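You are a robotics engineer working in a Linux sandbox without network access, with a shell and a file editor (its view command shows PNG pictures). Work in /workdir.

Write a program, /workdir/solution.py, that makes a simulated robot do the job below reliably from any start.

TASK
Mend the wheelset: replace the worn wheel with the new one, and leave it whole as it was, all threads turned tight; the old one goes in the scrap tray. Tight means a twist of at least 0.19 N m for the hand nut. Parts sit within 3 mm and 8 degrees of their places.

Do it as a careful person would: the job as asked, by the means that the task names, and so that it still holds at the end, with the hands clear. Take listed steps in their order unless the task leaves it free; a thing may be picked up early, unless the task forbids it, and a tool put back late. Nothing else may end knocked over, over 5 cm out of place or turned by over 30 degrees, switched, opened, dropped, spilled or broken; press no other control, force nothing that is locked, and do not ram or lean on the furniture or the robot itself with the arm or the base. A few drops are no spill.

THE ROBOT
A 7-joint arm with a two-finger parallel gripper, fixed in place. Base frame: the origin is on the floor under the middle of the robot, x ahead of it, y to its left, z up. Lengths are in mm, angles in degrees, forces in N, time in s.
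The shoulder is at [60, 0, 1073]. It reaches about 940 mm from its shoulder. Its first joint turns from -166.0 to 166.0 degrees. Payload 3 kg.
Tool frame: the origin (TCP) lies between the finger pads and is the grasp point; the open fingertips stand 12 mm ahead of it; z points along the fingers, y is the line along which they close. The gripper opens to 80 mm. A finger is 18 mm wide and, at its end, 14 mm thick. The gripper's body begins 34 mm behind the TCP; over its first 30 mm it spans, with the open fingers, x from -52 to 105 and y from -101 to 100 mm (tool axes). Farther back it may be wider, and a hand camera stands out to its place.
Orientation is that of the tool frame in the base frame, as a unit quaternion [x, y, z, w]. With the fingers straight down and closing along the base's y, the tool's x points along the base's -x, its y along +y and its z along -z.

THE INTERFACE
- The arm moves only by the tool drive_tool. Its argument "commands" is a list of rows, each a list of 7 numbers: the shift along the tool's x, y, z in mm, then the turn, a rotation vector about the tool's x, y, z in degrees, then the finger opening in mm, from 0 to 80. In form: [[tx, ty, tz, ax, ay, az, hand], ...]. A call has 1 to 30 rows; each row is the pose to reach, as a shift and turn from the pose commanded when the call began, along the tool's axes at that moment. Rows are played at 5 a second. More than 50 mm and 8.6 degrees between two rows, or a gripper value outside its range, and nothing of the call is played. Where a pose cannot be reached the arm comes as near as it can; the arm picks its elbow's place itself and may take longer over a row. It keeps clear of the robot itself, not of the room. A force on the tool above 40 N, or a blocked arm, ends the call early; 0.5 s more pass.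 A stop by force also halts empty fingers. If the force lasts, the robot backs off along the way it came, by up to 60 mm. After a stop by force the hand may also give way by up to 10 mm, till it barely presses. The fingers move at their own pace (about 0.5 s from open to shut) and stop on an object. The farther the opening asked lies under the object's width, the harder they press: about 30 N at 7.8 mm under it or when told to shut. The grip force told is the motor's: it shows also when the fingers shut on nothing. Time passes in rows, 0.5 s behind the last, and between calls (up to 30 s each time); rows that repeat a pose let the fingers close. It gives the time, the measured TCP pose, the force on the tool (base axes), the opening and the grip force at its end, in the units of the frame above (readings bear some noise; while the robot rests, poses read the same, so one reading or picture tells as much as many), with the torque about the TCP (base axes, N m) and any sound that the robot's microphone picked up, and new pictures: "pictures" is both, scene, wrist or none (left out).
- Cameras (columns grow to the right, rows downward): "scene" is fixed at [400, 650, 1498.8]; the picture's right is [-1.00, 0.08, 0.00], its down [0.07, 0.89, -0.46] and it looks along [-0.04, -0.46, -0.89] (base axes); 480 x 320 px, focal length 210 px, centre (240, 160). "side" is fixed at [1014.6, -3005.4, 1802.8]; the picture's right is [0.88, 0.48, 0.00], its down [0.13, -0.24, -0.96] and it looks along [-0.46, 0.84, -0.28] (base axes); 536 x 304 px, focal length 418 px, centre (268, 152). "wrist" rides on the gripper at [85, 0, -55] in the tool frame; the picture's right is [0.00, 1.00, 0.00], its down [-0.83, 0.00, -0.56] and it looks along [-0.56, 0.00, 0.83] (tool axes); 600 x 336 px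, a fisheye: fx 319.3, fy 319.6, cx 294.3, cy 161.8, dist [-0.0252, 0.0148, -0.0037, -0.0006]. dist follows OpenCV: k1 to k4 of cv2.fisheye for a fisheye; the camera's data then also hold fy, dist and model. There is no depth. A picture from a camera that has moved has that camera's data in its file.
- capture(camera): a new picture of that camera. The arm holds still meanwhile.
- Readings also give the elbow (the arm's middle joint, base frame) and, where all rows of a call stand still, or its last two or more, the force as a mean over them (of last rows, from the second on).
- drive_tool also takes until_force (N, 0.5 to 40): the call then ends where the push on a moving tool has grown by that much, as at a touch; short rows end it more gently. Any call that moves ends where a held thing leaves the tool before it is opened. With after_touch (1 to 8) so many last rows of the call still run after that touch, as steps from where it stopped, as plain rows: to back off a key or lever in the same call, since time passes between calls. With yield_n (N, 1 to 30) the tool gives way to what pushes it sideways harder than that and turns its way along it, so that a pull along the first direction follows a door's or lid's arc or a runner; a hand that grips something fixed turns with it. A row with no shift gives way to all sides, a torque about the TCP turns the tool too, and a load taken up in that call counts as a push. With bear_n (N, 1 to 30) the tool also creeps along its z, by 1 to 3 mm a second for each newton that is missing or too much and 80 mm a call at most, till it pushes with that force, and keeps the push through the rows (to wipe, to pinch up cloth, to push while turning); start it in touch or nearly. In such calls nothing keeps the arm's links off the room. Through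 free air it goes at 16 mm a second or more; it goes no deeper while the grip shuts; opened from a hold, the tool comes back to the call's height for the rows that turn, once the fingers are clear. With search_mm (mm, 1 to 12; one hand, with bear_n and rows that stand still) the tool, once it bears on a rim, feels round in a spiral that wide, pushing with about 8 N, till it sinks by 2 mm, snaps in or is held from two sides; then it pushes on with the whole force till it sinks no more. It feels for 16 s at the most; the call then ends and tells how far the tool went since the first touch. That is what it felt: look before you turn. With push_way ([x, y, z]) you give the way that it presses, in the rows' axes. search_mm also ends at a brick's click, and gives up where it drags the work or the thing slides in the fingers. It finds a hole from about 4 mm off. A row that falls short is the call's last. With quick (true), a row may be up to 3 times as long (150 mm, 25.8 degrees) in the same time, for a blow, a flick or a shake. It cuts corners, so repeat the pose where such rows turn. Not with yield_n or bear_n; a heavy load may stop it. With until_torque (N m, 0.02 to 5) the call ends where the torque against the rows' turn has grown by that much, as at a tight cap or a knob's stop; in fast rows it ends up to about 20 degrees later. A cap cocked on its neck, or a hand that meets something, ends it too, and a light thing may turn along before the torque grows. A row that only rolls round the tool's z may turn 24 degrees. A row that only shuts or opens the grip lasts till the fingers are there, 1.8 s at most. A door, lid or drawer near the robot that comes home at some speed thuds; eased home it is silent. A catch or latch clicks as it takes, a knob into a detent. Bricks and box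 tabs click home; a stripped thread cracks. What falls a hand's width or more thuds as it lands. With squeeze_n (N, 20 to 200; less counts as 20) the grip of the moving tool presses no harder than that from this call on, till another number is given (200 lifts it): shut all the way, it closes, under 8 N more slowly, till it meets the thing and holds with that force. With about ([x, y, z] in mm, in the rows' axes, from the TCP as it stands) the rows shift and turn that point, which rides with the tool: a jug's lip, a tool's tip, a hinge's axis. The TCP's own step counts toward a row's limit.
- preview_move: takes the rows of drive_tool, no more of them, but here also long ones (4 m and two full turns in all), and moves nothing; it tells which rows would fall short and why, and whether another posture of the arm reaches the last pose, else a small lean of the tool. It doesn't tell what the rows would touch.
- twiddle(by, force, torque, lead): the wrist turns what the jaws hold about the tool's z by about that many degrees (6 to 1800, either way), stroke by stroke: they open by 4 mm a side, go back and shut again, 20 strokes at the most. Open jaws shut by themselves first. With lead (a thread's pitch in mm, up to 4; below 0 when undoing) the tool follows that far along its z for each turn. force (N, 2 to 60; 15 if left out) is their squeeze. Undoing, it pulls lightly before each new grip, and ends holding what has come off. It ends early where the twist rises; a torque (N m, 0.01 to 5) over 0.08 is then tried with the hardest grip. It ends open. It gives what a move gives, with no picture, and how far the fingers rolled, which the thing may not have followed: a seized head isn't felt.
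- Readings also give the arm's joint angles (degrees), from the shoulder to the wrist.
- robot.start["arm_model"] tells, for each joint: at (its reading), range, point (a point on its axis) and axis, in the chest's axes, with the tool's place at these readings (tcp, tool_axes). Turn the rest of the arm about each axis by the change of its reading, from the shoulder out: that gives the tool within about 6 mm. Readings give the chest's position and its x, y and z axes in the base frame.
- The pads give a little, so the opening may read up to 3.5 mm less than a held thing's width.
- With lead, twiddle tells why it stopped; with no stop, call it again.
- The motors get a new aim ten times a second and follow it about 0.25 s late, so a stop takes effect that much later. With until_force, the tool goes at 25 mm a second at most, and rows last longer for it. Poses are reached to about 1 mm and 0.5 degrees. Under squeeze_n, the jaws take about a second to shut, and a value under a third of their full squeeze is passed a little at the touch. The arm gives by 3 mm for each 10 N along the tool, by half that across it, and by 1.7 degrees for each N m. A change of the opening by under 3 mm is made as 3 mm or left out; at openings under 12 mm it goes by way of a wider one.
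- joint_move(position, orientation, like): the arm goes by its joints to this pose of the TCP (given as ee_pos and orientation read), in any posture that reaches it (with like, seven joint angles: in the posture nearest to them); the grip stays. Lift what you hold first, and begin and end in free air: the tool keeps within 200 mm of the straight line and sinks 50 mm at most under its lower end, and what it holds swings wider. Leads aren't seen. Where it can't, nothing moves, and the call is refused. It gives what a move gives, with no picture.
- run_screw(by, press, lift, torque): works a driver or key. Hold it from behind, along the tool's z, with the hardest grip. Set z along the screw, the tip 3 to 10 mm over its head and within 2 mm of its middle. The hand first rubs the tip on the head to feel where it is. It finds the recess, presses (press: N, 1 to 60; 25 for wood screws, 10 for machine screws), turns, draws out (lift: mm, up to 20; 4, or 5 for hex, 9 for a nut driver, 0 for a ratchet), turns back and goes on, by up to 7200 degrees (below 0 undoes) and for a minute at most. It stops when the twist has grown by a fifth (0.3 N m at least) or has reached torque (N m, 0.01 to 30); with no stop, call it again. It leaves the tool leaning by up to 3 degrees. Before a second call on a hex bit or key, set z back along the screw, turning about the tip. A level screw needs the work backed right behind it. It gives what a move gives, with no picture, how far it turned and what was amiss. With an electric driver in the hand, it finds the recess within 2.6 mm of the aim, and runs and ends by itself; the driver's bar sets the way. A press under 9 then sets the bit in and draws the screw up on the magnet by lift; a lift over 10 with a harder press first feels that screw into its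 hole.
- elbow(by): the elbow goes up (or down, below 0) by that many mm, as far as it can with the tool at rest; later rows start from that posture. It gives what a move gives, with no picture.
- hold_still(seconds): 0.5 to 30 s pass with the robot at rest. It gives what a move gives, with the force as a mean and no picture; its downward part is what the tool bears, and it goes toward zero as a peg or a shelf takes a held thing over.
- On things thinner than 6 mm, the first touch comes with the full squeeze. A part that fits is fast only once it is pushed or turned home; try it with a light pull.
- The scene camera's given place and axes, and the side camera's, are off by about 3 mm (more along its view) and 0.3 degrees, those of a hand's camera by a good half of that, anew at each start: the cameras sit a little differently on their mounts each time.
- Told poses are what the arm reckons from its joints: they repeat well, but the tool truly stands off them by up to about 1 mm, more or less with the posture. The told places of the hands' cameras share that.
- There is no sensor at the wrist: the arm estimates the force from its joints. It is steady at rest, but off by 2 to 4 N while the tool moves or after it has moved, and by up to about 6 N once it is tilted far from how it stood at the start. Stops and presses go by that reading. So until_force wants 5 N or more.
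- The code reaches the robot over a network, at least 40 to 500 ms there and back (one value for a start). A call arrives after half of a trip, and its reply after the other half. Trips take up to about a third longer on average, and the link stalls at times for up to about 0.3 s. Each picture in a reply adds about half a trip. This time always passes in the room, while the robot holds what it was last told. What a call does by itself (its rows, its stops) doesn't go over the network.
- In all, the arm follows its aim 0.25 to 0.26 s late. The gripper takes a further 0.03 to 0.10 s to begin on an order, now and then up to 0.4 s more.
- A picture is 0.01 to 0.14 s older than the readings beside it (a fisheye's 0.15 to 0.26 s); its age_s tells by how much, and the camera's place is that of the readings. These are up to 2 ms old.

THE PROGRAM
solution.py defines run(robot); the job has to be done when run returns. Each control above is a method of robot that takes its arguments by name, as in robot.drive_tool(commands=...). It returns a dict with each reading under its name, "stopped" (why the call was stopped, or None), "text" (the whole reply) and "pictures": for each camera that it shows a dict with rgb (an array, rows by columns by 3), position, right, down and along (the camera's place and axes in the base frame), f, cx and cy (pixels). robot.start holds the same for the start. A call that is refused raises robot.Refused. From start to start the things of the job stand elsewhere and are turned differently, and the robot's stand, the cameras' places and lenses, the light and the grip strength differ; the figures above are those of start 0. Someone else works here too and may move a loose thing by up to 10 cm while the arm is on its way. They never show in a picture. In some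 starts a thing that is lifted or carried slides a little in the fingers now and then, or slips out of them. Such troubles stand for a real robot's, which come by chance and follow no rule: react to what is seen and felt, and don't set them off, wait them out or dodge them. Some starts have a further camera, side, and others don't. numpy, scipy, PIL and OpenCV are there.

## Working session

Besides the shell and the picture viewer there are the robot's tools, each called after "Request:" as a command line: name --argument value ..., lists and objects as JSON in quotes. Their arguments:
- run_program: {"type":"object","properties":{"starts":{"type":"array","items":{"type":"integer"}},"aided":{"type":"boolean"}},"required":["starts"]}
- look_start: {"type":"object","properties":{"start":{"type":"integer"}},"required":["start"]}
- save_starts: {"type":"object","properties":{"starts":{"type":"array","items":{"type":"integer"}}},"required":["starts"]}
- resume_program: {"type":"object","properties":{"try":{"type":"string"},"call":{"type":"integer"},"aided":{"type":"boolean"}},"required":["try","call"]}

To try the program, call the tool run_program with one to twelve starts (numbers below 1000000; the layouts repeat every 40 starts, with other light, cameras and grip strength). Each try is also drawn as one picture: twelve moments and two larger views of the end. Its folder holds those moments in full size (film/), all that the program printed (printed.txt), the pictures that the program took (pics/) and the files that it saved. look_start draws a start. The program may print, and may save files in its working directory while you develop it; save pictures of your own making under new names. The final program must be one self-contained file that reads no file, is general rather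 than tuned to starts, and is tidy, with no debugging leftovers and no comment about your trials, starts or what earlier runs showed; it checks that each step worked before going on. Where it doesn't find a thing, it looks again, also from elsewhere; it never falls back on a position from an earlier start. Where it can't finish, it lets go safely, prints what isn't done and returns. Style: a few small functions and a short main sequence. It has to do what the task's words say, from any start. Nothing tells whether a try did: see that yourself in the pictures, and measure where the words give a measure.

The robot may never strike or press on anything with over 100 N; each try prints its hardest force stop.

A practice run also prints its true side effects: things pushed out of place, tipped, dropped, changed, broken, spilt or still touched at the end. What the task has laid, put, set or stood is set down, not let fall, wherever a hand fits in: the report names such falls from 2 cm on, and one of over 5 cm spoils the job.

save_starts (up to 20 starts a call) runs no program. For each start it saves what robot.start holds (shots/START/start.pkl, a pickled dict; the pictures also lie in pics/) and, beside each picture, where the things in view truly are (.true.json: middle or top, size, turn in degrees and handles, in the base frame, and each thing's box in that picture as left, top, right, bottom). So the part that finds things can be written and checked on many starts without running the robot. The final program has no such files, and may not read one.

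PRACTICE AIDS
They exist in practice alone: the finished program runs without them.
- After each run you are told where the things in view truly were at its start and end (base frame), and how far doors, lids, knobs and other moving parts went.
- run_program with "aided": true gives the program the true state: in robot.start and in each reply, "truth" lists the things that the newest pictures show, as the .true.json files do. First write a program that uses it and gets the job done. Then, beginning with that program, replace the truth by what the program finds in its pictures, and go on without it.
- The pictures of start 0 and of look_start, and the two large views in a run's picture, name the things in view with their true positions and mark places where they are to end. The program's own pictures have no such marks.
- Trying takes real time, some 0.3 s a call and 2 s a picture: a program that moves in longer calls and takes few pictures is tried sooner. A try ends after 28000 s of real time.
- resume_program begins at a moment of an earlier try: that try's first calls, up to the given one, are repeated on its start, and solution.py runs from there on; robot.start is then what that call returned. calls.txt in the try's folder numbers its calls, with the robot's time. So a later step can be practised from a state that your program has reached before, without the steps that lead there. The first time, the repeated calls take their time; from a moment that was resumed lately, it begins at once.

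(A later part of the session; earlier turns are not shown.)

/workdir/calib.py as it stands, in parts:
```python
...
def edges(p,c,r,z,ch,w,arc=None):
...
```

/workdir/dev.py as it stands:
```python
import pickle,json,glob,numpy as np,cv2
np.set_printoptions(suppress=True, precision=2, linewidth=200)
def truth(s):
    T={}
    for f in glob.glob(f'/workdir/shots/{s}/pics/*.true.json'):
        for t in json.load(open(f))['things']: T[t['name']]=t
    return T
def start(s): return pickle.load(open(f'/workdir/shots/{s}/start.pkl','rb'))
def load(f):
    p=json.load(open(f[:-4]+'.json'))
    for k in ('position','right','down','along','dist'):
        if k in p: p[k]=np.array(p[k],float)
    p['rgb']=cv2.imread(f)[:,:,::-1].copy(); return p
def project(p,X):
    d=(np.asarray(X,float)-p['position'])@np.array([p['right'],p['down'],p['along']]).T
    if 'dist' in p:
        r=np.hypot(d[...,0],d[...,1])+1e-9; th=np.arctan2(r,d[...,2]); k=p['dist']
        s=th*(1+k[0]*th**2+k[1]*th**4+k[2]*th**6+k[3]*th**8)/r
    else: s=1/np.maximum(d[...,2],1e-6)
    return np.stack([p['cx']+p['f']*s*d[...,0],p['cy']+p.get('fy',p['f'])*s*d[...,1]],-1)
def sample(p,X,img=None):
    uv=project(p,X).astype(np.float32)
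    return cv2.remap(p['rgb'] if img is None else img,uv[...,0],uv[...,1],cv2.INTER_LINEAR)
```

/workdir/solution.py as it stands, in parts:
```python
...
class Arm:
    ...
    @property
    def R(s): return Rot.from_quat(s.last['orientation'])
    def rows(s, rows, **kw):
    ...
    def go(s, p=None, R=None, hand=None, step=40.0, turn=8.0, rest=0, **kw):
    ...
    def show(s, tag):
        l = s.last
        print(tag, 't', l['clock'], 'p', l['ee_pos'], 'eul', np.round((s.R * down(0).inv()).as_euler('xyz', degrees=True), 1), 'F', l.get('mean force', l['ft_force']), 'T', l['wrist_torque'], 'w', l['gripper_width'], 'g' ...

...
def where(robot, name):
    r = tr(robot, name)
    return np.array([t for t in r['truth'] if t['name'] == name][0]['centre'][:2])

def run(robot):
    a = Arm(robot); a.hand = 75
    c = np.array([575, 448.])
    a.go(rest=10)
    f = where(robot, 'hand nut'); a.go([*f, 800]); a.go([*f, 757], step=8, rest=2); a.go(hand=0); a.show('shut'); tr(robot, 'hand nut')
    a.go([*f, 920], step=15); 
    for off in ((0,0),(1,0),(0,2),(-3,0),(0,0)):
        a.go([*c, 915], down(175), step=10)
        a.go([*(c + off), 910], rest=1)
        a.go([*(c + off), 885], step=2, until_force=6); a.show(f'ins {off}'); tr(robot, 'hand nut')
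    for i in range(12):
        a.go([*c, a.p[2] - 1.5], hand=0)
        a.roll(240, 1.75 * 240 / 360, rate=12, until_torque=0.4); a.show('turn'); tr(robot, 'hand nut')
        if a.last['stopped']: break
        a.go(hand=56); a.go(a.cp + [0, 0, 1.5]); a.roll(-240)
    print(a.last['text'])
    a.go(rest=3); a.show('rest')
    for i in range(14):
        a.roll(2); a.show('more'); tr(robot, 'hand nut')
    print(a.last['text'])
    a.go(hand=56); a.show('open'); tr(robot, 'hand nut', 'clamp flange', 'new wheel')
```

View /workdir/v/a.png

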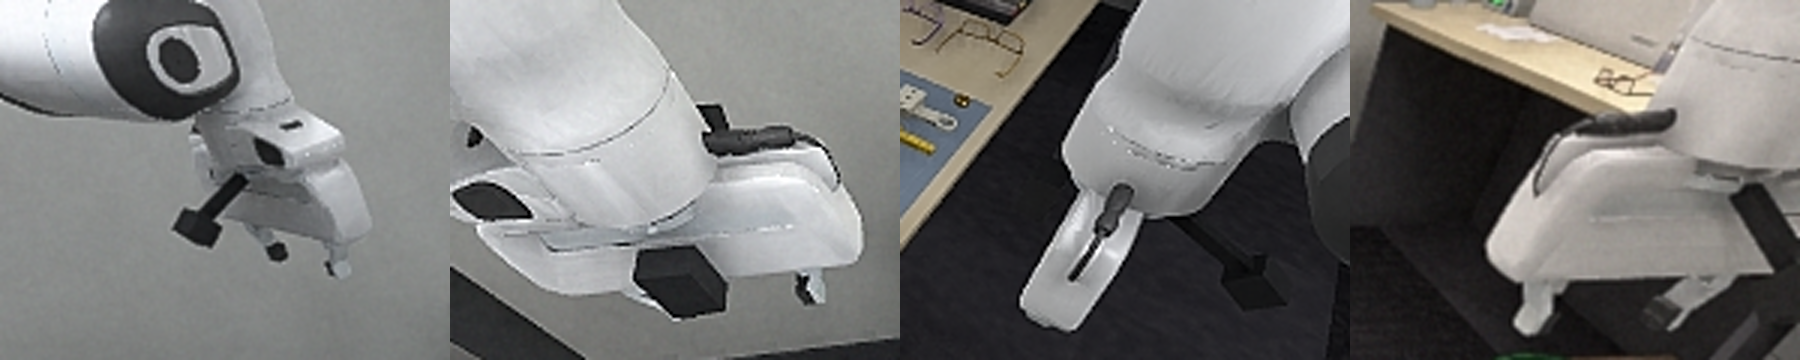

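```bash
cd /workdir && cat > main.py <<'EOF'
"""Mends the wheel set: nut, flange and worn wheel come off, new wheel, flange and nut go on.

Lengths are in mm and angles in degrees. Poses are 4 x 4 matrices in the base frame. A part's
origin is the middle of its underside, and a wheel's x axis points at its keyway.
"""
from dataclasses import dataclass

import cv2
import numpy as np
from numpy.linalg import inv, norm
from scipy.optimize import least_squares
from scipy.spatial.transform import Rotation

# ---------------------------------------------------------------- the robot and the parts

SHOULDER = np.array([60.0, 0.0, 1073.0])
WRIST_REACH, WRIST_BACK, WRIST_ASIDE = 712, 207, 88
SWING = (-110, 200)  # headings of the hand that the last joint allows, from straight outward
FINGERTIP = 12
HAND_BOXES = np.array([[[-52, -102, -105], [52, 102, -34]],
                       [[0, -30, -110], [108, 30, -32]],
                       [[-55, -55, -260], [90, 55, -105]]])

BENCH_GUESS = 740  # only aims the first look; the height is then felt
TRAVEL = 195  # height of the TCP over the bench at which a held part clears the spindle
STUD_TOP = 145
PITCH, THREAD, STROKE = 1.75, 11, 270
TIGHT = 0.35  # N m; leaves room for the error of the torque reading
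TRAY_SIDE, TRAY_RIM, TRAY_FLOOR = 130, 19, 4


@dataclass(frozen=True)
class Colour:
    contrast: tuple = None  # RGB weights that are higher inside an edge; None takes any edge
    hue: tuple = (-60, 300)
    saturation: tuple = (0, 1)


RED = Colour((1, -1, 0), (-14, 11), (0.38, 1))
BROWN = Colour((1, 0, -1), (8, 35), (0.3, 1))
YELLOW = Colour((0.5, 0.5, -1), (34, 66), (0.35, 1))
BLUE = Colour((-1, 0, 1), (195, 250), (0.25, 1))
STEEL = Colour(saturation=(0, 0.27))
DARK = Colour((-0.4, -0.35, -0.25))


@dataclass(frozen=True)
class Part:
    name: str
    solids: tuple  # cylinders: radius, bottom, top
    edges: tuple  # circles: radius, height, colour inside; the first two are seen from above
    face: tuple  # a ring on top: radius, height, colour
    width: float  # between the fingers
    grip: float  # height of the fingertips
    seat: float  # height over the bench when it is on the spindle
    keyed: bool = False


def wheel(name, colour, seat, keyed):
    return Part(name, ((50, 0, 15.8), (22.7, 15.8, 27.3)),
                ((44.8, 15.8, colour), (10.75, 27.3, DARK)), (37, 15.8, colour),
                45.5, 16.5, seat, keyed)


NUT = Part("hand nut", ((21.5, 8.7, 23.6),), ((21.8, 23.6, RED), (6.3, 24, DARK), (21.8, 8.7, RED)),
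           (14, 24, RED), 43, 5, 126)
FLANGE = Part("clamp flange", ((26.6, 0, 11.3),),
              ((26.6, 11.3, STEEL), (11.1, 11.5, STEEL), (26.9, 0.3, STEEL)), (19, 12, STEEL),
              53.5, 0.8, 113.3)
WORN = wheel("worn wheel", BROWN, 85.8, False)
NEW = wheel("new wheel", YELLOW, 85.8, True)
LOWER = wheel("polishing wheel", BLUE, 57.8, True)


class Setback(Exception):
    """A step did not work out."""


# ---------------------------------------------------------------- geometry

def frame(origin=(0, 0, 0), turn=(0, 0, 0)):
    pose = np.eye(4)
    pose[:3, :3] = Rotation.from_rotvec(turn, degrees=True).as_matrix()
    pose[:3, 3] = origin
    return pose


def apply(pose, points):
    return np.asarray(points) @ pose[:3, :3].T + pose[:3, 3]


def raised(pose, by):
    return frame((0, 0, by)) @ pose


def at_height(pose, z):
    return raised(pose, z - pose[2, 3])


def turn_of(pose):
    return Rotation.from_matrix(pose[:3, :3]).as_rotvec(degrees=True)


def tilt_of(pose):
    return np.degrees(np.arccos(min(abs(pose[2, 2]), 1)))


def bearing(vector):
    return np.degrees(np.arctan2(vector[1], vector[0]))


def spokes(angles):
    angles = np.radians(angles)
    return np.stack([np.cos(angles), np.sin(angles), 0 * angles], -1)


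def circle(count):
    return spokes(np.arange(count) * 360 / count)


def grid(centre, half, cell):
    steps = np.arange(-half, half + cell / 2, cell)
    x, y = np.meshgrid(steps, steps)
    return np.stack([x, y, 0 * x], -1) + centre


def hand_pose(point, swing=0, lean=0):
    """Fingers down at a point, swung from the outward heading and leant about the jaws' line."""
    return frame(point, (0, 0, bearing(point - SHOULDER) + swing)) @ frame(turn=(0, 180 - lean, 0))


def swing_of(tool):
    return (bearing(tool[:3, 1]) - 90 - bearing(tool[:3, 3] - SHOULDER) + 135) % 360 - 135


def wrist_of(tool):
    back, axis = apply(tool, (0, 0, -WRIST_BACK)), tool[:3, 2]
    inward = SHOULDER - back - axis * ((SHOULDER - back) @ axis)
    return back + WRIST_ASIDE * inward / norm(inward)


def clearance(tool, points):
    """Least distance from the hand's body, camera and wrist to the points."""
    local = apply(inv(tool), points)[:, None]
    outside = np.maximum(HAND_BOXES[:, 0] - local, local - HAND_BOXES[:, 1]).clip(0)
    return min(norm(outside, axis=-1).min(), norm(points - wrist_of(tool), axis=1).min() - 75)


def hidden(points, eye, solids):
    """Which points are hidden from the eye by upright cylinders around the origin."""
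    ray = eye - points
    nearest = -(points * ray)[..., :2].sum(-1) / ((ray ** 2)[..., :2].sum(-1) + 1e-9)
    result = np.zeros(points.shape[:-1], bool)
    for radius, bottom, top in solids:
        enter, leave = ((z - points[..., 2]) / ray[..., 2] for z in (bottom, top))
        along = np.clip(nearest, np.maximum(enter, 0.005), leave)[..., None]
        result |= (leave > 0.005) & (norm((points + along * ray)[..., :2], axis=-1) < radius)
    return result


# ---------------------------------------------------------------- seeing

class View:
    """A picture with its camera; the hand's camera also knows where the fingers are."""

    def __init__(self, picture, shift=0, tool=None, opening=None):
        self.picture, self.tool, self.opening = picture, tool, opening
        self.rgb = cv2.GaussianBlur(np.float32(picture["rgb"]), (0, 0), 0.8)
        self.eye = np.array(picture["position"]) + shift
        self.axes = np.array([picture[axis] for axis in ("right", "down", "along")])

    def project(self, points):
        camera, local = self.picture, (points - self.eye) @ self.axes.T
        if "dist" in camera:
            aside = norm(local[..., :2], axis=-1) + 1e-9
            angle = np.arctan2(aside, local[..., 2])
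            scale = angle * np.polyval([*camera["dist"][::-1], 1], angle ** 2) / aside
        else:
            scale = 1 / np.maximum(local[..., 2], 1)
        focal = camera["f"], camera.get("fy", camera["f"])
        return local[..., :2] * scale[..., None] * focal + (camera["cx"], camera["cy"])

    def shows(self, points):
        pixels = self.project(points)
        shown = ((pixels > 3) & (pixels < np.array(self.rgb.shape[1::-1]) - 4)).all(-1)
        if self.tool is not None:
            eye, local = apply(inv(self.tool), self.eye), apply(inv(self.tool), points)
            passing = eye + (local - eye) * eye[0] / np.maximum(eye[0] - local[..., :1], 1e-3)
            beside = abs(passing[..., 1]) - self.opening / 2
            shown &= (passing[..., 2] > 22) | (beside < -3) | (beside > 55)
        return shown

    def sample(self, pixels):
        return cv2.remap(self.rgb, np.float32(pixels), None, cv2.INTER_CUBIC).clip(0, 255)

    def colours(self, points):
        return self.sample(self.project(points))


def painted(rgb, colour):
    hue, saturation, value = cv2.split(cv2.cvtColor(rgb / 255, cv2.COLOR_RGB2HSV))
    hue = (hue + 60) % 360 - 60
    return ((colour.hue[0] <= hue) & (hue <= colour.hue[1]) & (value > 0.1)
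            & (colour.saturation[0] <= saturation) & (saturation <= colour.saturation[1]))


def mean_around(field, offsets, cell, weights=1):
    """For each cell of a grid, the weighted mean of the field at the offsets from it."""
    cells = np.rint(offsets[:, :2] / cell).astype(int)
    half = abs(cells).max()
    kernel = np.zeros((2 * half + 1,) * 2, np.float32)
    np.add.at(kernel, (cells[:, 1] + half, cells[:, 0] + half), weights / len(cells))
    return cv2.filter2D(np.float32(field), -1, kernel, borderType=cv2.BORDER_CONSTANT)


def paint_votes(view, places, cell, radius, height, colour):
    """For each place, the share of a ring around it that has the colour."""
    ring = np.vstack([circle(60) * radius * share for share in (0.85, 1, 1.15)])
    return mean_around(painted(view.colours(places + (0, 0, height)), colour), ring, cell)


def edge_votes(view, places, cell, outline, normals, colour):
    """For each place, how well the picture's edges follow an outline around it."""
    level = view.colours(places) @ np.float32(colour.contrast or DARK.contrast)
    down, right = np.gradient(cv2.GaussianBlur(level, (0, 0), 0.8))
    slope, normals = -(right + 1j * down), normals[:, 0] + 1j * normals[:, 1]
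    slope *= view.shows(places) / np.hypot(abs(slope), 2)
    if colour.contrast is None:
        slope, normals = slope ** 2, normals ** 2
    return (mean_around(slope.real, outline, cell, normals.real)
            + mean_around(slope.imag, outline, cell, normals.imag))


def peaks(votes, places, least, count=3):
    votes, found = votes.copy(), []
    while len(found) < count and votes.max() > least:
        found.append(places.reshape(-1, 3)[votes.argmax()])
        votes[norm(places - found[-1], axis=-1) < 60] = least
    return found


def spot_spindles(views):
    """Likely feet of the spindle: a red nut over a brown wheel over a blue plate."""
    places = grid((SHOULDER[0], 0, BENCH_GUESS), 900, 3)
    votes = 0
    for view in views:
        nut, worn = (paint_votes(view, places + (0, 0, part.seat), 3, *part.face)
                     for part in (NUT, WORN))
        votes = votes + nut * worn * (0.2 + paint_votes(view, places, 3, 60, 8, BLUE))
    return peaks(votes * (norm((places - SHOULDER)[..., :2], axis=-1) < 850), places, 0.02)


def spot_part(view, part, centre, within):
    """Likely places of a part that lies level with the centre."""
    places, cell = grid(centre, within + 55, 1.5), 1.5
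    votes = sum(edge_votes(view, places + (0, 0, height), cell, radius * circle(90), circle(90),
                           colour) for radius, height, colour in part.edges[:2]) / 2
    votes *= paint_votes(view, places, cell, *part.face)
    return peaks(votes * (norm(places - centre, axis=-1) < within), places, 0.15)


def spot_tray(view, centre, within):
    """The middle of the tray's underside, found by its rim, or None."""
    places, cell = grid(centre, within + 95, 2.5), 2.5
    normals = np.repeat(circle(4), 24, axis=0)
    along = np.tile(np.linspace(-0.42, 0.42, 24), 4)[:, None] * np.cross((0, 0, 1), normals)
    outline = TRAY_SIDE * (normals / 2 + along)
    turns = [frame(turn=(0, 0, angle)) for angle in range(0, 90, 3)]
    votes = np.max([edge_votes(view, places + (0, 0, TRAY_RIM), cell, apply(turn, outline),
                               apply(turn, normals), YELLOW) for turn in turns], axis=0)
    return next(iter(peaks(votes, places, 0.4)), None)


def find_edges(view, points, normals, colours, window):
    """The strongest edge within a window across each outline point: pixel, direction, found."""
    pixels = view.project(points[0])
    across = (view.project(points[1]) - pixels)[:, ::-1] * (1, -1)
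    across *= np.sign(((view.project(points[0] + normals) - pixels) * across).sum(1))[:, None]
    across /= norm(across, axis=1)[:, None] + 1e-9
    steps = np.arange(-window, window + 0.1, 0.25)
    profile = view.sample(pixels[:, None] + steps[:, None] * across[:, None])
    slope = 4 * np.gradient(cv2.blur(profile, (5, 1), borderType=cv2.BORDER_REPLICATE), axis=1)
    strength = np.array([-row @ colour.contrast if colour.contrast else norm(row, axis=1) / 1.7
                         for row, colour in zip(slope, colours)])
    best = steps[strength.argmax(1)]
    found = (strength.max(1) > 2) & (abs(best) < window - 0.8)
    return pixels + best[:, None] * across, across, found


def fit_edges(view, part, guess, slack, solids):
    """Fits the part's circles to the picture: pose, and the share of them that was seen."""
    normals = np.tile(circle(72), (len(part.edges), 1))
    radii, heights, colours = (np.repeat(column, 72) for column in zip(*part.edges))
    points = normals * radii[:, None] + np.outer(heights, (0, 0, 1))
    seen = view.shows(apply(guess, points)) & ~hidden(points, apply(inv(guess), view.eye), solids)
    if seen.sum() < 40:
        return guess, 0
    points, normals, colours = points[seen], normals[seen], colours[seen]
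    pairs = np.array([points, points + 0.1 * np.cross((0, 0, 1), normals)])
    scale = view.picture["f"] / norm(view.eye - guess[:3, 3])
    pivot = frame((0, 0, part.grip + 5))

    def pose(change):
        return guess @ pivot @ frame(change[:3], (*change[3:], 0)) @ inv(pivot)

    def misses(change):
        return ((view.project(apply(pose(change), points)) - pixels) * across).sum(1)

    change = np.zeros(5)
    for window in (4.5, 3, 1.8, 1):
        pixels, across, found = find_edges(view, apply(pose(change), pairs),
                                           normals @ guess[:3, :3].T, colours,
                                           max(window * scale, 2) + 1)
        change = least_squares(lambda c: np.append(misses(c)[found], c / slack), change,
                               loss="soft_l1", f_scale=0.5, max_nfev=12).x
    return pose(change), np.mean(found & (abs(misses(change)) < max(0.5 * scale, 0.9)))


def with_keyway(view, pose, solids):
    """The wheel's pose turned so that x points at the dark notch in its hub, or None."""
    angles = np.arange(360)
    rings = np.array([radius * spokes(angles) + (0, 0, 27.3) for radius in (11.8, 12.2, 12.6)])
    seen = ~hidden(rings[0], apply(inv(pose), view.eye), solids)
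    level = view.colours(apply(pose, rings)).max(-1).mean(0)
    dark = np.where(seen, 1 - level / (np.median(level[seen]) + 1), 0).clip(0)
    near = np.arange(-24, 25)
    windows = dark[(angles[:, None] + near) % 360]
    contrast = windows[:, abs(near) < 12].mean(1) - windows[:, abs(near) > 19].mean(1)
    if contrast.max() < 0.12:
        return None
    notch = windows[contrast.argmax()]
    weights = (notch / notch.max()).clip(0.3, 0.7) - 0.3
    return pose @ frame(turn=(0, 0, contrast.argmax() + near @ weights / weights.sum()))


def measure(view, part, guesses, slack=(5, 5, 2, 1, 1), mounted=False):
    """The part's pose from the guess that fits best, or None. Slack is what a guess is off by."""
    solids = part.solids + ((10.5, 0, STUD_TOP - part.seat),) * mounted
    best, best_share = None, 0.5
    for guess in guesses:
        pose, share = fit_edges(view, part, guess, np.array(slack), solids)
        if share > best_share:
            best, best_share = pose, share
        if best_share > 0.8:
            break
    return with_keyway(view, best, solids) if part.keyed and best is not None else best


# ---------------------------------------------------------------- moving

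class Arm:
    """Moves the tool to poses, and notices when it is stopped or loses what it holds."""

    def __init__(self, robot):
        self.robot, self.reading = robot, robot.start
        self.opening = 80
        self.camera_shift = np.zeros(3)
        self.held = None  # the part in the fingers
        self.hold = None  # its pose in the tool frame

    @property
    def tool(self):
        turn = Rotation.from_quat(self.reading["orientation"]).as_rotvec(degrees=True)
        return frame(self.reading["ee_pos"], turn)

    def play(self, rows, **options):
        """Plays rows of shift and turn; tells whether a limit that was asked for ended them."""
        commands = [[*map(float, row), float(self.opening)] for row in rows]
        self.reading = self.robot.drive_tool(commands=commands, **options)
        if self.held and self.reading["gripper_width"] < self.held.width - 8:
            part, self.held = self.held, None
            raise Setback(f"the {part.name} slipped out of the fingers")
        stopped = self.reading["stopped"]
        if stopped and not {"until_force", "until_torque"} & set(options):
            raise Setback(stopped)
        return bool(stopped)

    def rest(self, rows=2, **options):
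        self.play(np.zeros((rows, 6)), **options)

    def fingers(self, opening, squeeze=200):
        self.opening, self.held = min(opening, 80), None
        self.rest(1, squeeze_n=squeeze)

    def move(self, goal, speed=150, **options):
        """Goes straight to a pose, swinging the way that the last joint allows."""
        while True:
            start = self.tool
            shift = goal[:3, 3] - start[:3, 3]
            around = bearing(goal[:3, 3] - SHOULDER) - bearing(start[:3, 3] - SHOULDER)
            swing = swing_of(goal) - swing_of(start) + (around + 180) % 360 - 180
            spin = start[2, :3] * swing
            tip = turn_of(inv(start @ frame(turn=spin)) @ goal)
            count = 1 + int(max(5 * norm(shift) / speed, (abs(swing) + norm(tip)) / 8.2))
            shares = np.arange(1, count + 1)[:30] / count
            rows = [(*(shift @ start[:3, :3] * share),
                     *turn_of(frame(turn=spin * share) @ frame(turn=tip * share)))
                    for share in shares]
            stopped = self.play(rows, **options)
            if stopped or count <= 30:
                return stopped

    def settle(self, goal, within=0.35):
        """Corrects what the arm falls short of a nearby pose."""
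        for _ in range(4):
            self.rest(1)
            if norm((goal - self.tool)[:2, 3]) < within:
                break
            self.move(goal, 30)

    def rise(self, by, speed=25, **options):
        return self.move(raised(self.tool, by), speed, **options)

    def roll(self, by, advance=0, step=22, **options):
        """Turns about the tool's z: above 0 is clockwise, seen from above."""
        shares = np.linspace(0, 1, 2 + int(abs(by) / step))[1:]
        return self.play(np.outer(shares, (0, 0, advance, 0, 0, by)), **options)

    def look(self):
        self.rest(pictures="wrist")
        return View(self.reading["pictures"]["wrist"], self.tool[:3, :3] @ self.camera_shift,
                    self.tool, self.reading["gripper_width"])


# ---------------------------------------------------------------- the work place

class Bench:
    """What is known of the work place, and how to get about in it."""

    CELL = 2.5

    def __init__(self, arm, foot):
        self.arm = arm
        self.foot = foot  # where the spindle's axis meets the bench
        self.mounted = {LOWER, WORN, FLANGE, NUT}
        self.last_seen = {}
        self.key = None  # bearing of the spindle's key
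        self.tray = None
        self.places = grid(foot, 400, self.CELL)
        self.bare = np.zeros(self.places.shape[:2], bool)
        self.taken = self.bare.copy()

    def seat(self, part):
        return frame(self.foot + (0, 0, part.seat), (0, 0, self.key or 0))

    def on_spindle(self, pose):
        return norm(pose[:2, 3] - self.foot[:2]) < 12

    def solids(self):
        stack = [(radius, part.seat + bottom, part.seat + top)
                 for part in self.mounted for radius, bottom, top in part.solids]
        return [(10, 0, STUD_TOP), (50, 30, LOWER.seat), *stack]

    def travel(self, goal, height=TRAVEL):
        """Goes up, then across to over the goal."""
        arm, z = self.arm, self.foot[2] + height
        if arm.tool[2, 3] < self.foot[2] + TRAVEL - 5:
            arm.move(at_height(arm.tool, self.foot[2] + TRAVEL), 100)
        goal = at_height(goal, z)
        while norm(wrist_of(goal) - SHOULDER) > WRIST_REACH:
            goal[:3, 3] -= 3 * spokes(bearing(goal[:3, 3] - SHOULDER))
        arm.move(goal)

    def descend(self, goal):
        """Travels to over the goal and comes down to it, the last stretch by feel."""
        self.travel(goal)
        if self.arm.tool[2, 3] > goal[2, 3] + 45:
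            self.arm.move(raised(goal, 25), 100)
        if self.arm.move(goal, 25, until_force=10) or norm((goal - self.arm.tool)[:3, 3]) > 5:
            raise Setback("the hand did not get down to its place")

    def survey(self, point, swing=0, height=TRAVEL):
        """Looks at a point from above, and notes where the bench is bare."""
        self.travel(hand_pose(point, swing), height)
        view = self.arm.look()
        seen = (view.shows(self.places) & (norm((self.places - view.eye)[..., :2], axis=-1) < 400)
                & ~hidden(self.places - self.foot, view.eye - self.foot, self.solids()))
        rgb = view.colours(self.places)
        level, grey = rgb.mean(-1), painted(rgb, STEEL)
        if (seen & grey).any():
            usual = np.percentile(level[seen & grey], 75)
            rough = cv2.morphologyEx(level, cv2.MORPH_GRADIENT, np.ones((3, 3))) > 0.1 * usual
            bare = grey & ~rough & (level > 0.55 * usual)
            self.bare[seen], self.taken[seen] = bare[seen], ~bare[seen]
        return view

    def outlooks(self, point):
        """Views of a point, then of more and more of the bench."""
        yield self.survey(point)
        for swing in (0, 90, 180, -90):
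            yield self.survey(point, swing, TRAVEL + 70)
        for offset in 150 * circle(6):
            yield self.survey(self.foot + offset, 0, TRAVEL + 70)

    def free_place(self, part):
        """A roomy bare place within easy reach, far enough from the spindle for the hand."""
        bare = cv2.medianBlur(np.uint8(self.bare), 3)
        room = cv2.distanceTransform(np.pad(bare, 1), cv2.DIST_L2, 5)[1:-1, 1:-1] * self.CELL
        room -= part.solids[0][0]
        away = norm(self.places - self.foot, axis=-1)
        reach = norm((self.places - SHOULDER)[..., :2], axis=-1)
        worth = np.minimum(room, 45) - 0.1 * abs(away - 160) - 0.02 * reach
        worth[(room < 10) | (away < 125) | (reach > 770) | (reach < 420)] = -np.inf
        if np.isinf(worth.max()):
            raise Setback(f"there is no free place for the {part.name}")
        return self.places.reshape(-1, 3)[worth.argmax()]

    def occupy(self, point, radius):
        covered = norm((self.places - point)[..., :2], axis=-1) < radius
        self.bare[covered], self.taken[covered] = False, True

    def clutter(self, tool, xs, ys, z):
        """The share of a patch of the hand that is over something other than bare bench."""
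        points = apply(tool, [(x, y, z) for x in xs for y in ys])
        cells = np.rint((points - self.places[0, 0]) / self.CELL).astype(int)
        cells = cells.clip(0, len(self.taken) - 1)
        return self.taken[cells[:, 1], cells[:, 0]].mean()

    def easiest(self, tools, extra=lambda tool: 0):
        """Of several tool poses, the one that is in reach, most upright and most in the clear."""
        stack = np.vstack([self.foot + radius * circle(24) + (0, 0, z)
                           for radius, bottom, top in self.solids()
                           for z in np.linspace(bottom, top, 2 + int((top - bottom) / 20))])
        corners = np.array([(x, y, box[1, 2]) for box in HAND_BOXES
                            for x in box[:, 0] for y in box[:, 1]])

        def cost(tool):
            swing = swing_of(tool)
            if (norm(wrist_of(tool) - SHOULDER) > WRIST_REACH or not SWING[0] <= swing <= SWING[1]
                    or apply(tool, corners)[:, 2].min() < self.foot[2] + 30):
                return np.inf
            gap = clearance(tool, stack)
            if not self.on_spindle(tool) and gap < 3:
                return np.inf
            crowding = (self.clutter(tool, (-30, 0, 30), range(-110, 111, 20), -34)
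                        + self.clutter(tool, (80, 95, 110), (-25, 0, 25), -34))
            return ((not self.on_spindle(tool)) * (max(25 - gap, 0) + 8 * crowding)
                    + 2 * tilt_of(tool) + 0.03 * abs(swing) + extra(tool))

        costs = [cost(tool) for tool in tools]
        if np.isinf(min(costs)):
            raise Setback("the hand has no room or reach there")
        return tools[np.argmin(costs)]


# ---------------------------------------------------------------- finding things

def sight_nut(arm):
    """The pose of the nut on its spindle, as first seen from above."""
    views = [View(picture) for name, picture in arm.robot.start["pictures"].items()
             if name != "side"]
    for direction in (None, 0, 45, 90, -45, -90):
        if direction is not None:
            arm.move(hand_pose(SHOULDER + 480 * spokes(direction) + (0, 0, 80)))
            views = [arm.look(), View(arm.robot.capture(camera="scene")["pictures"]["scene"])]
        for foot in spot_spindles(views):
            arm.move(hand_pose(foot - 60 * spokes(bearing(foot - SHOULDER)) + (0, 0, 320)))
            view = arm.look()
            guesses = map(frame, spot_part(view, NUT, foot + (0, 0, NUT.seat), 60))
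            nut = measure(view, NUT, guesses, (10, 10, 10, 0.1, 0.1))
            if nut is not None and any(norm((seen - nut[:3, 3])[:2]) < 25
                                       for seen in spot_spindles([view])):
                return nut
    raise Setback("the wheel set was not found")


def find_spindle(arm):
    """Finds the spindle's foot, and the error of the hand camera's mount along with it."""
    def nut_from(tool, nut):
        arm.move(tool, 80)
        view = arm.look()
        guesses = map(frame, [nut, *spot_part(view, NUT, nut, 20)])
        pose = measure(view, NUT, guesses, (10, 10, 10, 0.1, 0.1))
        if pose is None:
            raise Setback("the hand nut was not made out from close by")
        return pose[:3, 3]

    nut, top = sight_nut(arm)[:3, 3], NUT.face[1] + FINGERTIP
    for gap in (50, 8):
        nut = nut_from(hand_pose(nut + (0, 0, top + gap)), nut)
    arm.fingers(0)
    if not arm.move(hand_pose(nut + (0, 0, top - 10)), 8, until_force=6):
        raise Setback("the hand nut was not felt where it was seen")
    felt = arm.tool[2, 3] - top
    arm.rise(8)
    arm.fingers(80)
    sightings, mounts = [], []
    for swing in (165, 75, -15, -105):
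        grip = hand_pose(np.append(nut[:2], felt + NUT.grip + FINGERTIP + 3), swing)
        sightings.append(nut_from(grip, nut))
        mounts.append(np.hstack([np.eye(2), -arm.tool[:2, :2]]))
    sightings = np.array(sightings)
    solution = np.linalg.lstsq(np.vstack(mounts), sightings[:, :2].ravel(), rcond=None)[0]
    arm.camera_shift = np.append(solution[2:], sightings[:, 2].mean() - felt)
    return np.append(solution[:2], felt - NUT.seat)


def find_room(bench):
    """Looks over the bench on the robot's side of the spindle."""
    inward = bearing(SHOULDER - bench.foot)
    for aside in (-40, 40):
        bench.survey(bench.foot + 230 * spokes(inward + aside), 0, TRAVEL + 90)


def find_tray(bench):
    for view in bench.outlooks(bench.foot if bench.tray is None else bench.tray):
        tray = spot_tray(view, bench.foot, 330)
        if tray is not None:
            bench.tray = tray
            return
    raise Setback("the scrap tray was not found")


def find_key(bench):
    """Finds the key on the bare spindle, and measures its bearing from straight in front."""
    def key_from(swing):
        bench.arm.move(hand_pose(bench.foot + (0, 0, STUD_TOP + 25), swing))
        pose = measure(bench.arm.look(), LOWER, [bench.seat(LOWER)], mounted=True)
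        return None if pose is None else bearing(pose[:3, 0])

    bench.travel(hand_pose(bench.foot))
    for swing in (0, 90, 180, -90):
        rough = key_from(swing)
        if rough is not None:
            facing = (rough - bearing(SHOULDER - bench.foot) + 135) % 360 - 135
            key = key_from(np.clip(facing, *SWING))
            if key is not None and spokes(key) @ spokes(rough) > 0.9:
                bench.key = key
                return
    raise Setback("the spindle's key was not found")


def see(bench, view, part, near, within):
    """The part's pose, on the spindle or on the bench near a point, or None."""
    near = np.append(near[:2], bench.foot[2])
    if norm(near - bench.foot) < 30:
        guesses = [raised(bench.seat(part), up) for up in range(0, int(STUD_TOP - part.seat), 5)]
        pose = measure(view, part, guesses, (1, 1, 5, 2, 2), mounted=True)
        if pose is not None:
            return pose
    return measure(view, part, map(frame, spot_part(view, part, near, within)))


def locate(bench, part):
    near = bench.last_seen.get(part, bench.foot)
    for count, view in enumerate(bench.outlooks(near)):
        pose = see(bench, view, part, near, 240 if count < 3 else 340)
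        if pose is not None:
            return pose
    raise Setback(f"the {part.name} was not found")


def check_hold(arm):
    """Measures how the held part lies in the fingers now."""
    view, tool = arm.look(), arm.tool
    axis = arm.hold[:3, 2]
    hold = frame(arm.hold[:3, 3], (0, np.degrees(np.arctan2(axis[0], axis[2])), 0))
    slides = [(0, 0, 0), (0, 0, 4), (4, 0, 0), (-4, 0, 0), (4, 0, 4), (-4, 0, 4), (0, 0, 8)]
    guesses = [tool @ frame(slide) @ hold for slide in slides]
    pose = measure(view, arm.held, guesses, (3, 1, 3, 0.3, 3))
    if pose is None:
        raise Setback(f"the {arm.held.name} was not made out in the fingers")
    arm.hold = inv(tool) @ pose


# ---------------------------------------------------------------- taking and putting down

def grip_pose(part, pose, swing, lean):
    """The tool pose that holds the part with the very ends of the fingers."""
    lowest = 9 * abs(np.sin(np.radians(lean))) + 3 * np.cos(np.radians(lean))
    point = apply(pose, (0, 0, part.grip + lowest))
    return hand_pose(point, swing, lean) @ frame((0, 0, 3 - FINGERTIP))


def fits_as_held(bench, part, hold):
    """Whether a part held like this can be brought onto the spindle."""
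    tool = bench.seat(part) @ inv(hold)
    return tilt_of(tool) < 9 and (not part.keyed or SWING[0] <= swing_of(tool) <= SWING[1])


def plan_grip(bench, part, pose):
    def extra(tool):
        beside = part.width / 2 + np.array([12, 18, 24])
        return (20 * (not fits_as_held(bench, part, inv(tool) @ pose))
                + 60 * bench.clutter(tool, (-10, 0, 10), (*beside, *-beside), FINGERTIP))

    if bench.on_spindle(pose):
        return grip_pose(part, frame(np.append(bench.foot[:2], pose[2, 3])), 0, 0)
    return bench.easiest([grip_pose(part, pose, swing, lean) for lean in range(-33, 34, 3)
                          for swing in range(SWING[0] + 5, SWING[1], 5)], extra)


def approach(bench, part):
    """Brings the open hand over the part, until it is seen to lie still: its pose and the grip."""
    arm, pose = bench.arm, locate(bench, part)
    for _ in range(6):
        bench.last_seen[part] = pose[:3, 3]
        (bench.mounted.add if bench.on_spindle(pose) else bench.mounted.discard)(part)
        grip = plan_grip(bench, part, pose)
        bench.descend(raised(grip, 35))
        before, now = (see(bench, arm.look(), part, pose[:3, 3], 15) for _ in range(2))
        if before is not None and now is not None and norm((now - before)[:3, 3]) < 1:
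            if not bench.on_spindle(now):
                grip[:2, 3] += (now - pose)[:2, 3]
            return now, raised(grip, now[2, 3] - pose[2, 3])
        pose = locate(bench, part)
    raise Setback(f"the {part.name} does not stay where it was seen")


def take(bench, part):
    """Picks the part up from the bench, or takes it off the spindle."""
    arm = bench.arm
    arm.fingers(80)
    pose, grip = approach(bench, part)
    arm.opening = part.width + 18
    arm.move(raised(grip, 28), 50)
    arm.move(raised(grip, 4), 25, until_force=7)
    now = see(bench, arm.look(), part, pose[:3, 3], 10)
    if now is None or norm((now - pose)[:3, 3]) > 3 or arm.tool[2, 3] > grip[2, 3] + 7:
        raise Setback(f"the fingers did not get around the {part.name}")
    arm.move(grip, 10, until_force=6)
    arm.fingers(0)
    if abs(arm.reading["gripper_width"] - part.width) > 4:
        raise Setback(f"the fingers missed the {part.name}")
    arm.held, arm.hold = part, inv(arm.tool) @ now
    if part is NUT and bench.on_spindle(pose):
        unscrew(bench)
    if bench.on_spindle(pose):
        draw_off(bench)
    else:
        arm.rise(15)
    bench.mounted.discard(part)
    bench.travel(arm.tool)
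    check_hold(arm)


def draw_off(bench):
    arm = bench.arm
    for _ in range(4):
        if not arm.rise(bench.foot[2] + STUD_TOP + 5 - (arm.tool @ arm.hold)[2, 3], until_force=15):
            return
        wiggle(arm, -2, 1, 3)
    raise Setback(f"the {arm.held.name} sticks on the spindle")


def plan_put(bench, place, tilts=(0,)):
    """The tool pose that stands the held part at a place, tilted only if reach demands it."""
    sideways = spokes(bearing(place - SHOULDER) - 90)
    radius = bench.arm.held.solids[0][0]
    return bench.easiest([raised(frame(place, sideways * tilt), radius * np.sin(np.radians(tilt)))
                          @ frame(turn=(0, 0, yaw)) @ inv(bench.arm.hold)
                          for tilt in tilts for yaw in range(0, 360, 5)],
                         lambda tool: 3 * tilt_of(tool @ bench.arm.hold))


def set_down(bench, goal):
    """Lowers the held part until it is felt to stand at the goal's height, and lets go."""
    arm, part = bench.arm, bench.arm.held
    bench.last_seen[part] = goal[:3, 3]
    if not arm.move(raised(goal, 8), 25, until_force=7):
        arm.move(raised(goal, -8), 10, until_force=7)
    if abs(arm.tool[2, 3] - goal[2, 3]) > 7:
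        raise Setback(f"the {part.name} did not come to stand at its place")
    arm.fingers(part.width + 18)
    arm.rise(30, 60)


def park(bench):
    """Puts the held part on a free place of the bench."""
    part = bench.arm.held
    place = bench.free_place(part)
    bench.occupy(place, part.solids[0][0] + 5)
    goal = plan_put(bench, place)
    bench.descend(raised(goal, 30))
    set_down(bench, goal)


def scrap(bench):
    """Lays the held wheel in the tray."""
    arm = bench.arm
    for _ in range(3):
        goal = plan_put(bench, bench.tray + (0, 0, TRAY_FLOOR), range(0, 21, 2))
        bench.descend(raised(goal, 30))
        tray = spot_tray(arm.look(), bench.tray, 110)
        if tray is None:
            find_tray(bench)
            continue
        shift, bench.tray = tray - bench.tray, tray
        if norm(shift) < 8:
            goal = frame(shift) @ goal
            arm.move(raised(goal, 25))
            return set_down(bench, goal)
    raise Setback("the scrap tray does not stay where it was seen")


def is_scrapped(bench):
    view = bench.survey(bench.tray)
    tray = spot_tray(view, bench.tray, 110)
    return tray is not None and bool(spot_part(view, WORN, tray + (0, 0, TRAY_FLOOR), 18))


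# ---------------------------------------------------------------- on and off the spindle

def wiggle(arm, press, radius, twist):
    """Leans on the arm's springiness along the spindle while circling and twisting to and fro."""
    shares = np.linspace(0, 1, 28)
    shifts = radius * np.sqrt(shares)[:, None] * spokes(shares * 1080) - (0, 0, press)
    turns = np.outer(twist * np.sin(shares * 2 * np.pi), (0, 0, 1))
    axes = arm.tool[:3, :3]
    arm.play([*np.hstack([shifts @ axes, turns @ axes]), (*(shifts[0] @ axes), 0, 0, 0)])


def slide_on(bench, swing=0, short=0):
    """Slides the held part down the spindle, to its seat or so much short of it."""
    arm, part = bench.arm, bench.arm.held

    def goal():
        seat = raised(bench.seat(part), short)
        if not part.keyed:
            seat = seat @ frame(turn=(0, 0, swing - swing_of(seat @ inv(arm.hold))))
        return seat @ inv(arm.hold)

    entry = STUD_TOP - part.seat - short
    for _ in range(3):
        if not fits_as_held(bench, part, arm.hold):
            raise Setback(f"the {part.name} needs another grip")
        bench.travel(goal())
        arm.move(raised(goal(), entry + 8), 50)
        check_hold(arm)
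        arm.move(raised(goal(), entry + 3), 25)
        arm.settle(raised(goal(), entry + 3))
        for radius in (1.5, 2, 3, None):
            arm.move(raised(goal(), -5), 12, until_force=9)
            if arm.tool[2, 3] < goal()[2, 3] + 2.5:
                return
            if radius:
                wiggle(arm, 2.5, radius, 4 * radius * part.keyed)
        draw_off(bench)
    raise Setback(f"the {part.name} does not go onto the spindle")


def check_seated(bench, part):
    bench.arm.fingers(80)
    bench.arm.rise(35, 60)
    bench.last_seen[part] = bench.foot
    bench.mounted.add(part)
    pose = see(bench, bench.arm.look(), part, bench.foot, 10)
    if pose is None or norm((pose - bench.seat(part))[:3, 3]) > 2.5 or tilt_of(pose) > 4:
        raise Setback(f"the {part.name} is not seated")


def mount(bench):
    part = bench.arm.held
    slide_on(bench)
    check_seated(bench, part)


def comes_up(arm):
    """Pulls lightly on the nut and tells whether it followed."""
    before = arm.tool[2, 3]
    arm.rise(4)
    followed = arm.tool[2, 3] - before > 2.5
    if not followed:
        arm.rise(-4)
    return followed


def regrip_nut(bench, swing, squeeze):
    arm = bench.arm
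    goal = hand_pose(np.append(bench.foot[:2], arm.tool[2, 3]), swing)
    arm.fingers(NUT.width + 14)
    arm.roll(swing_of(arm.tool) - swing)
    arm.move(goal)
    arm.fingers(0, squeeze)


def unscrew(bench):
    """Undoes the gripped nut stroke by stroke until it lifts."""
    arm = bench.arm
    for _ in range(16):
        if comes_up(arm):
            arm.held = NUT
            return
        regrip_nut(bench, SWING[0] + 5, 200)
        arm.roll(-STROKE, -PITCH * STROKE / 360)
    raise Setback("the hand nut does not come off")


def is_tight(arm):
    """Twists on in small steps and tells whether the nut stands the twist that is wanted."""
    for _ in range(10):
        arm.roll(0.7)
        if arm.reading["wrist_torque"][2] > TIGHT:
            return True
    return False


def screw_on(bench):
    """Starts the held nut on its thread and turns it tight; a light grip limits the twist."""
    arm, first = bench.arm, SWING[0] + 15 + STROKE
    slide_on(bench, first, THREAD)
    seated = arm.tool[2, 3] - THREAD
    for _ in range(16):
        arm.rise(-1.2)
        stopped = arm.roll(STROKE, PITCH * STROKE / 360, 12, until_torque=TIGHT)
        if stopped and arm.tool[2, 3] < seated + 4 and is_tight(arm):
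            return check_seated(bench, NUT)
        regrip_nut(bench, first, 22)
    raise Setback("the hand nut does not turn tight")


# ---------------------------------------------------------------- the job

def let_go(bench):
    """Frees the hand without letting anything fall, and lifts it clear."""
    arm = bench.arm
    for _ in range(3):
        try:
            if arm.held and bench.on_spindle(arm.tool):
                draw_off(bench)
            if arm.held:
                park(bench)
            arm.fingers(arm.reading["gripper_width"] + 15)
            return bench.travel(arm.tool)
        except Setback as setback:
            print("while letting go:", setback)


def transfer(bench, part, deliver):
    """Takes a part and delivers it, beginning anew after a setback."""
    for _ in range(7):
        try:
            take(bench, part)
            return deliver(bench)
        except Setback as setback:
            print("trying again:", setback)
            let_go(bench)
    raise Setback(f"gave up on the {part.name}")


def scrap_worn_wheel(bench):
    for _ in range(3):
        find_tray(bench)
        transfer(bench, WORN, scrap)
        if is_scrapped(bench):
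            return
    raise Setback("the worn wheel is not seen in the tray")


def run(robot):
    arm, bench = Arm(robot), None
    steps = [("find room for the parts", lambda: find_room(bench)),
             ("take the hand nut off", lambda: transfer(bench, NUT, park)),
             ("take the flange off", lambda: transfer(bench, FLANGE, park)),
             ("scrap the worn wheel", lambda: scrap_worn_wheel(bench)),
             ("find the key", lambda: find_key(bench)),
             ("fit the new wheel", lambda: transfer(bench, NEW, mount)),
             ("fit the flange", lambda: transfer(bench, FLANGE, mount)),
             ("screw the hand nut tight", lambda: transfer(bench, NUT, screw_on))]
    try:
        bench = Bench(arm, find_spindle(arm))
        while steps:
            steps[0][1]()
            steps.pop(0)
        print("the wheel set is mended")
    except (Setback, robot.Refused) as reason:
        print(f"stopped: {reason}; not done:", ", ".join(name for name, _ in steps))
    if bench:
        let_go(bench)
EOF
cat > debug.py <<'EOF'


# ======== practice wrapper
np.set_printoptions(suppress=True, precision=2, linewidth=200)
import time as _time
_S = {}
def _t(): return f"{_S['arm'].reading['clock']:6.1f}" if 'arm' in _S else ''
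def _d(p): return 'None' if p is None else f"{p[:3,3]} tilt {tilt_of(p):.1f} x {bearing(p[:3,0]):.1f}"
_play = Arm.play
def play(self, rows, **o):
    _S['arm'] = self
    try: return _play(self, rows, **o)
    finally:
        l = self.reading; _S['n'] = _S.get('n', 0) + 1
        known = ('clock','ee_pos','orientation','ft_force','mean force','wrist_torque','gripper_width','grip_force','joint','elbow','chest','picture')
        extra = [x[:110] for x in l['text'].split('\n') if not x.startswith(known)]
        _log.write(f"{_t()} #{_S['n']} rows {len(rows)} {o} p {l['ee_pos']} sw {swing_of(self.tool):.1f} tilt {tilt_of(self.tool):.1f} F {l['ft_force']} Tz {l['wrist_torque'][2]} w {l['gripper_width']} g {l['grip_force']} j {np.int32(l['joint angles'])} {extra or ''}\n"); _log.flush()
Arm.play = play
_log = open('log.txt', 'w')
_print = print
def print(*a):
    _print(_t(), *a); _print(_t(), 'PRINT', *a, file=_log, flush=True)
def note(*a): _print(_t(), *a, file=_log, flush=True)
_fit = fit_edges
def fit_edges(*a):
    r = _fit(*a); _S.setdefault('sh', []).append(round(float(r[1]), 2)); return r
_measure = measure
def measure(view, part, *a, **k):
    _S['sh'] = []
    p = _measure(view, part, *a, **k)
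    tr = [t for t in _S['arm'].reading.get('truth', []) if t['name'] == part.name]
    s = ''
    if tr:
        t = tr[0]; s = f"TRUE {t['centre']} tilt {t['tilt']} key {(t['yaw'] + 90) % 360 - 180}"
        if p is not None:
            s += f" ERR {apply(p, (0, 0, t['size'][2] / 2)) - t['centre']} {tilt_of(p) - t['tilt']:.1f}"
            if part.keyed: s += f" KEYERR {(bearing(p[:3,0]) - t['yaw'] + 270) % 360 - 180:.1f}"
    note('  MEASURE', part.name, 'held' if _S['arm'].held else '', _S['sh'], _d(p), s)
    return p
def _wrap(name):
    f = globals()[name]
    def g(*a, **k):
        note('>>', name, *[x.name for x in a if isinstance(x, Part)])
        r = f(*a, **k)
        if name == 'check_hold': note('  HOLD', a[0].hold[:3, 3], 'axis', np.degrees(a[0].hold[:2, 2]), 'yaw', round(bearing(a[0].hold[:3, 0]), 1))
        if name == 'find_spindle': note('  FOOT', r, 'shift', a[0].camera_shift)
        if name == 'find_key': note('  KEY', a[0].key)
        if name in ('spot_tray', 'is_tight', 'is_scrapped', 'spot_spindles'): note('  ->', name, r)
        if name in ('plan_grip', 'plan_put'): note('  PLAN', r[:3, 3], 'swing', round(swing_of(r)), 'tilt', round(tilt_of(r), 1))
        return r
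    globals()[name] = g
for _n in 'find_spindle spot_spindles spot_tray find_key locate check_hold plan_grip plan_put take draw_off set_down park scrap is_scrapped wiggle slide_on check_seated unscrew is_tight screw_on let_go'.split(): _wrap(_n)
EOF
cat main.py debug.py > solution.py; python3 - <<'EOF'
import sys; sys.path.insert(0,'/workdir')
from dev import *
import main as M, time
for s in range(40):
    st=start(s); T=truth(s); t=time.time()
    c=M.spot_spindles([M.View(p) for n,p in st['pictures'].items() if n!='side'])
    class R: start=st
    print(s,[int(np.linalg.norm(x[:2]-T['hand nut']['centre'][:2])) for x in c],round(time.time()-t,1),round(M.swing_of(M.Arm(R).tool)),st['joint angles'][6],end=' | ')
EOF
```

```text
0 [4] 0.6 -64 64.9 | 1 [6] 0.5 -8 8.2 | 2 [1] 0.6 -6 6.1 | 3 [0, 60] 0.6 17 -16.2 | 4 [4, 90, 61] 0.5 -52 52.1 | 5 [7] 0.5 -108 98.7 | 6 [2, 58] 0.5 -8 15.0 | 7 [3] 0.5 43 -25.8 | 8 [0] 0.4 -60 66.6 | 9 [7, 54] 0.4 -17 16.1 | 10 [1, 61] 0.5 -70 70.0 | 11 [10] 0.5 -31 30.7 | 12 [4, 57] 0.5 -17 16.5 | 13 [3] 0.5 -44 43.6 | 14 [6, 119] 0.6 -63 70.8 | 15 [4] 0.6 -96 83.0 | 16 [3] 0.5 -2 2.3 | 17 [5] 0.5 -19 17.7 | 18 [6] 0.5 -4 2.8 | 19 [3] 0.6 -39 38.3 | 20 [2] 0.5 -18 18.1 | 21 [1] 0.5 -54 54.0 | 22 [5] 0.5 -10 10.0 | 23 [3] 0.4 -40 40.0 | 24 [12] 0.5 -7 6.6 | 25 [5, 76] 0.5 -74 73.9 | 26 [1] 0.5 -24 25.9 | 27 [4] 0.5 -62 61.6 | 28 [5] 0.4 -48 52.5 | 29 [3, 138, 162] 0.6 -40 39.3 | 30 [1] 0.5 -40 39.7 | 31 [5] 0.5 -50 49.5 | 32 [5] 0.5 -9 7.9 | 33 [7] 0.5 -5 4.9 | 34 [2] 0.5 -32 31.7 | 35 [2] 0.6 18 -17.7 | 36 [4, 64] 0.6 -108 99.2 | 37 [2] 0.6 -58 57.9 | 38 [5] 0.6 14 -8.3 | 39 [4] 0.5 -17 16.3 | 
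```

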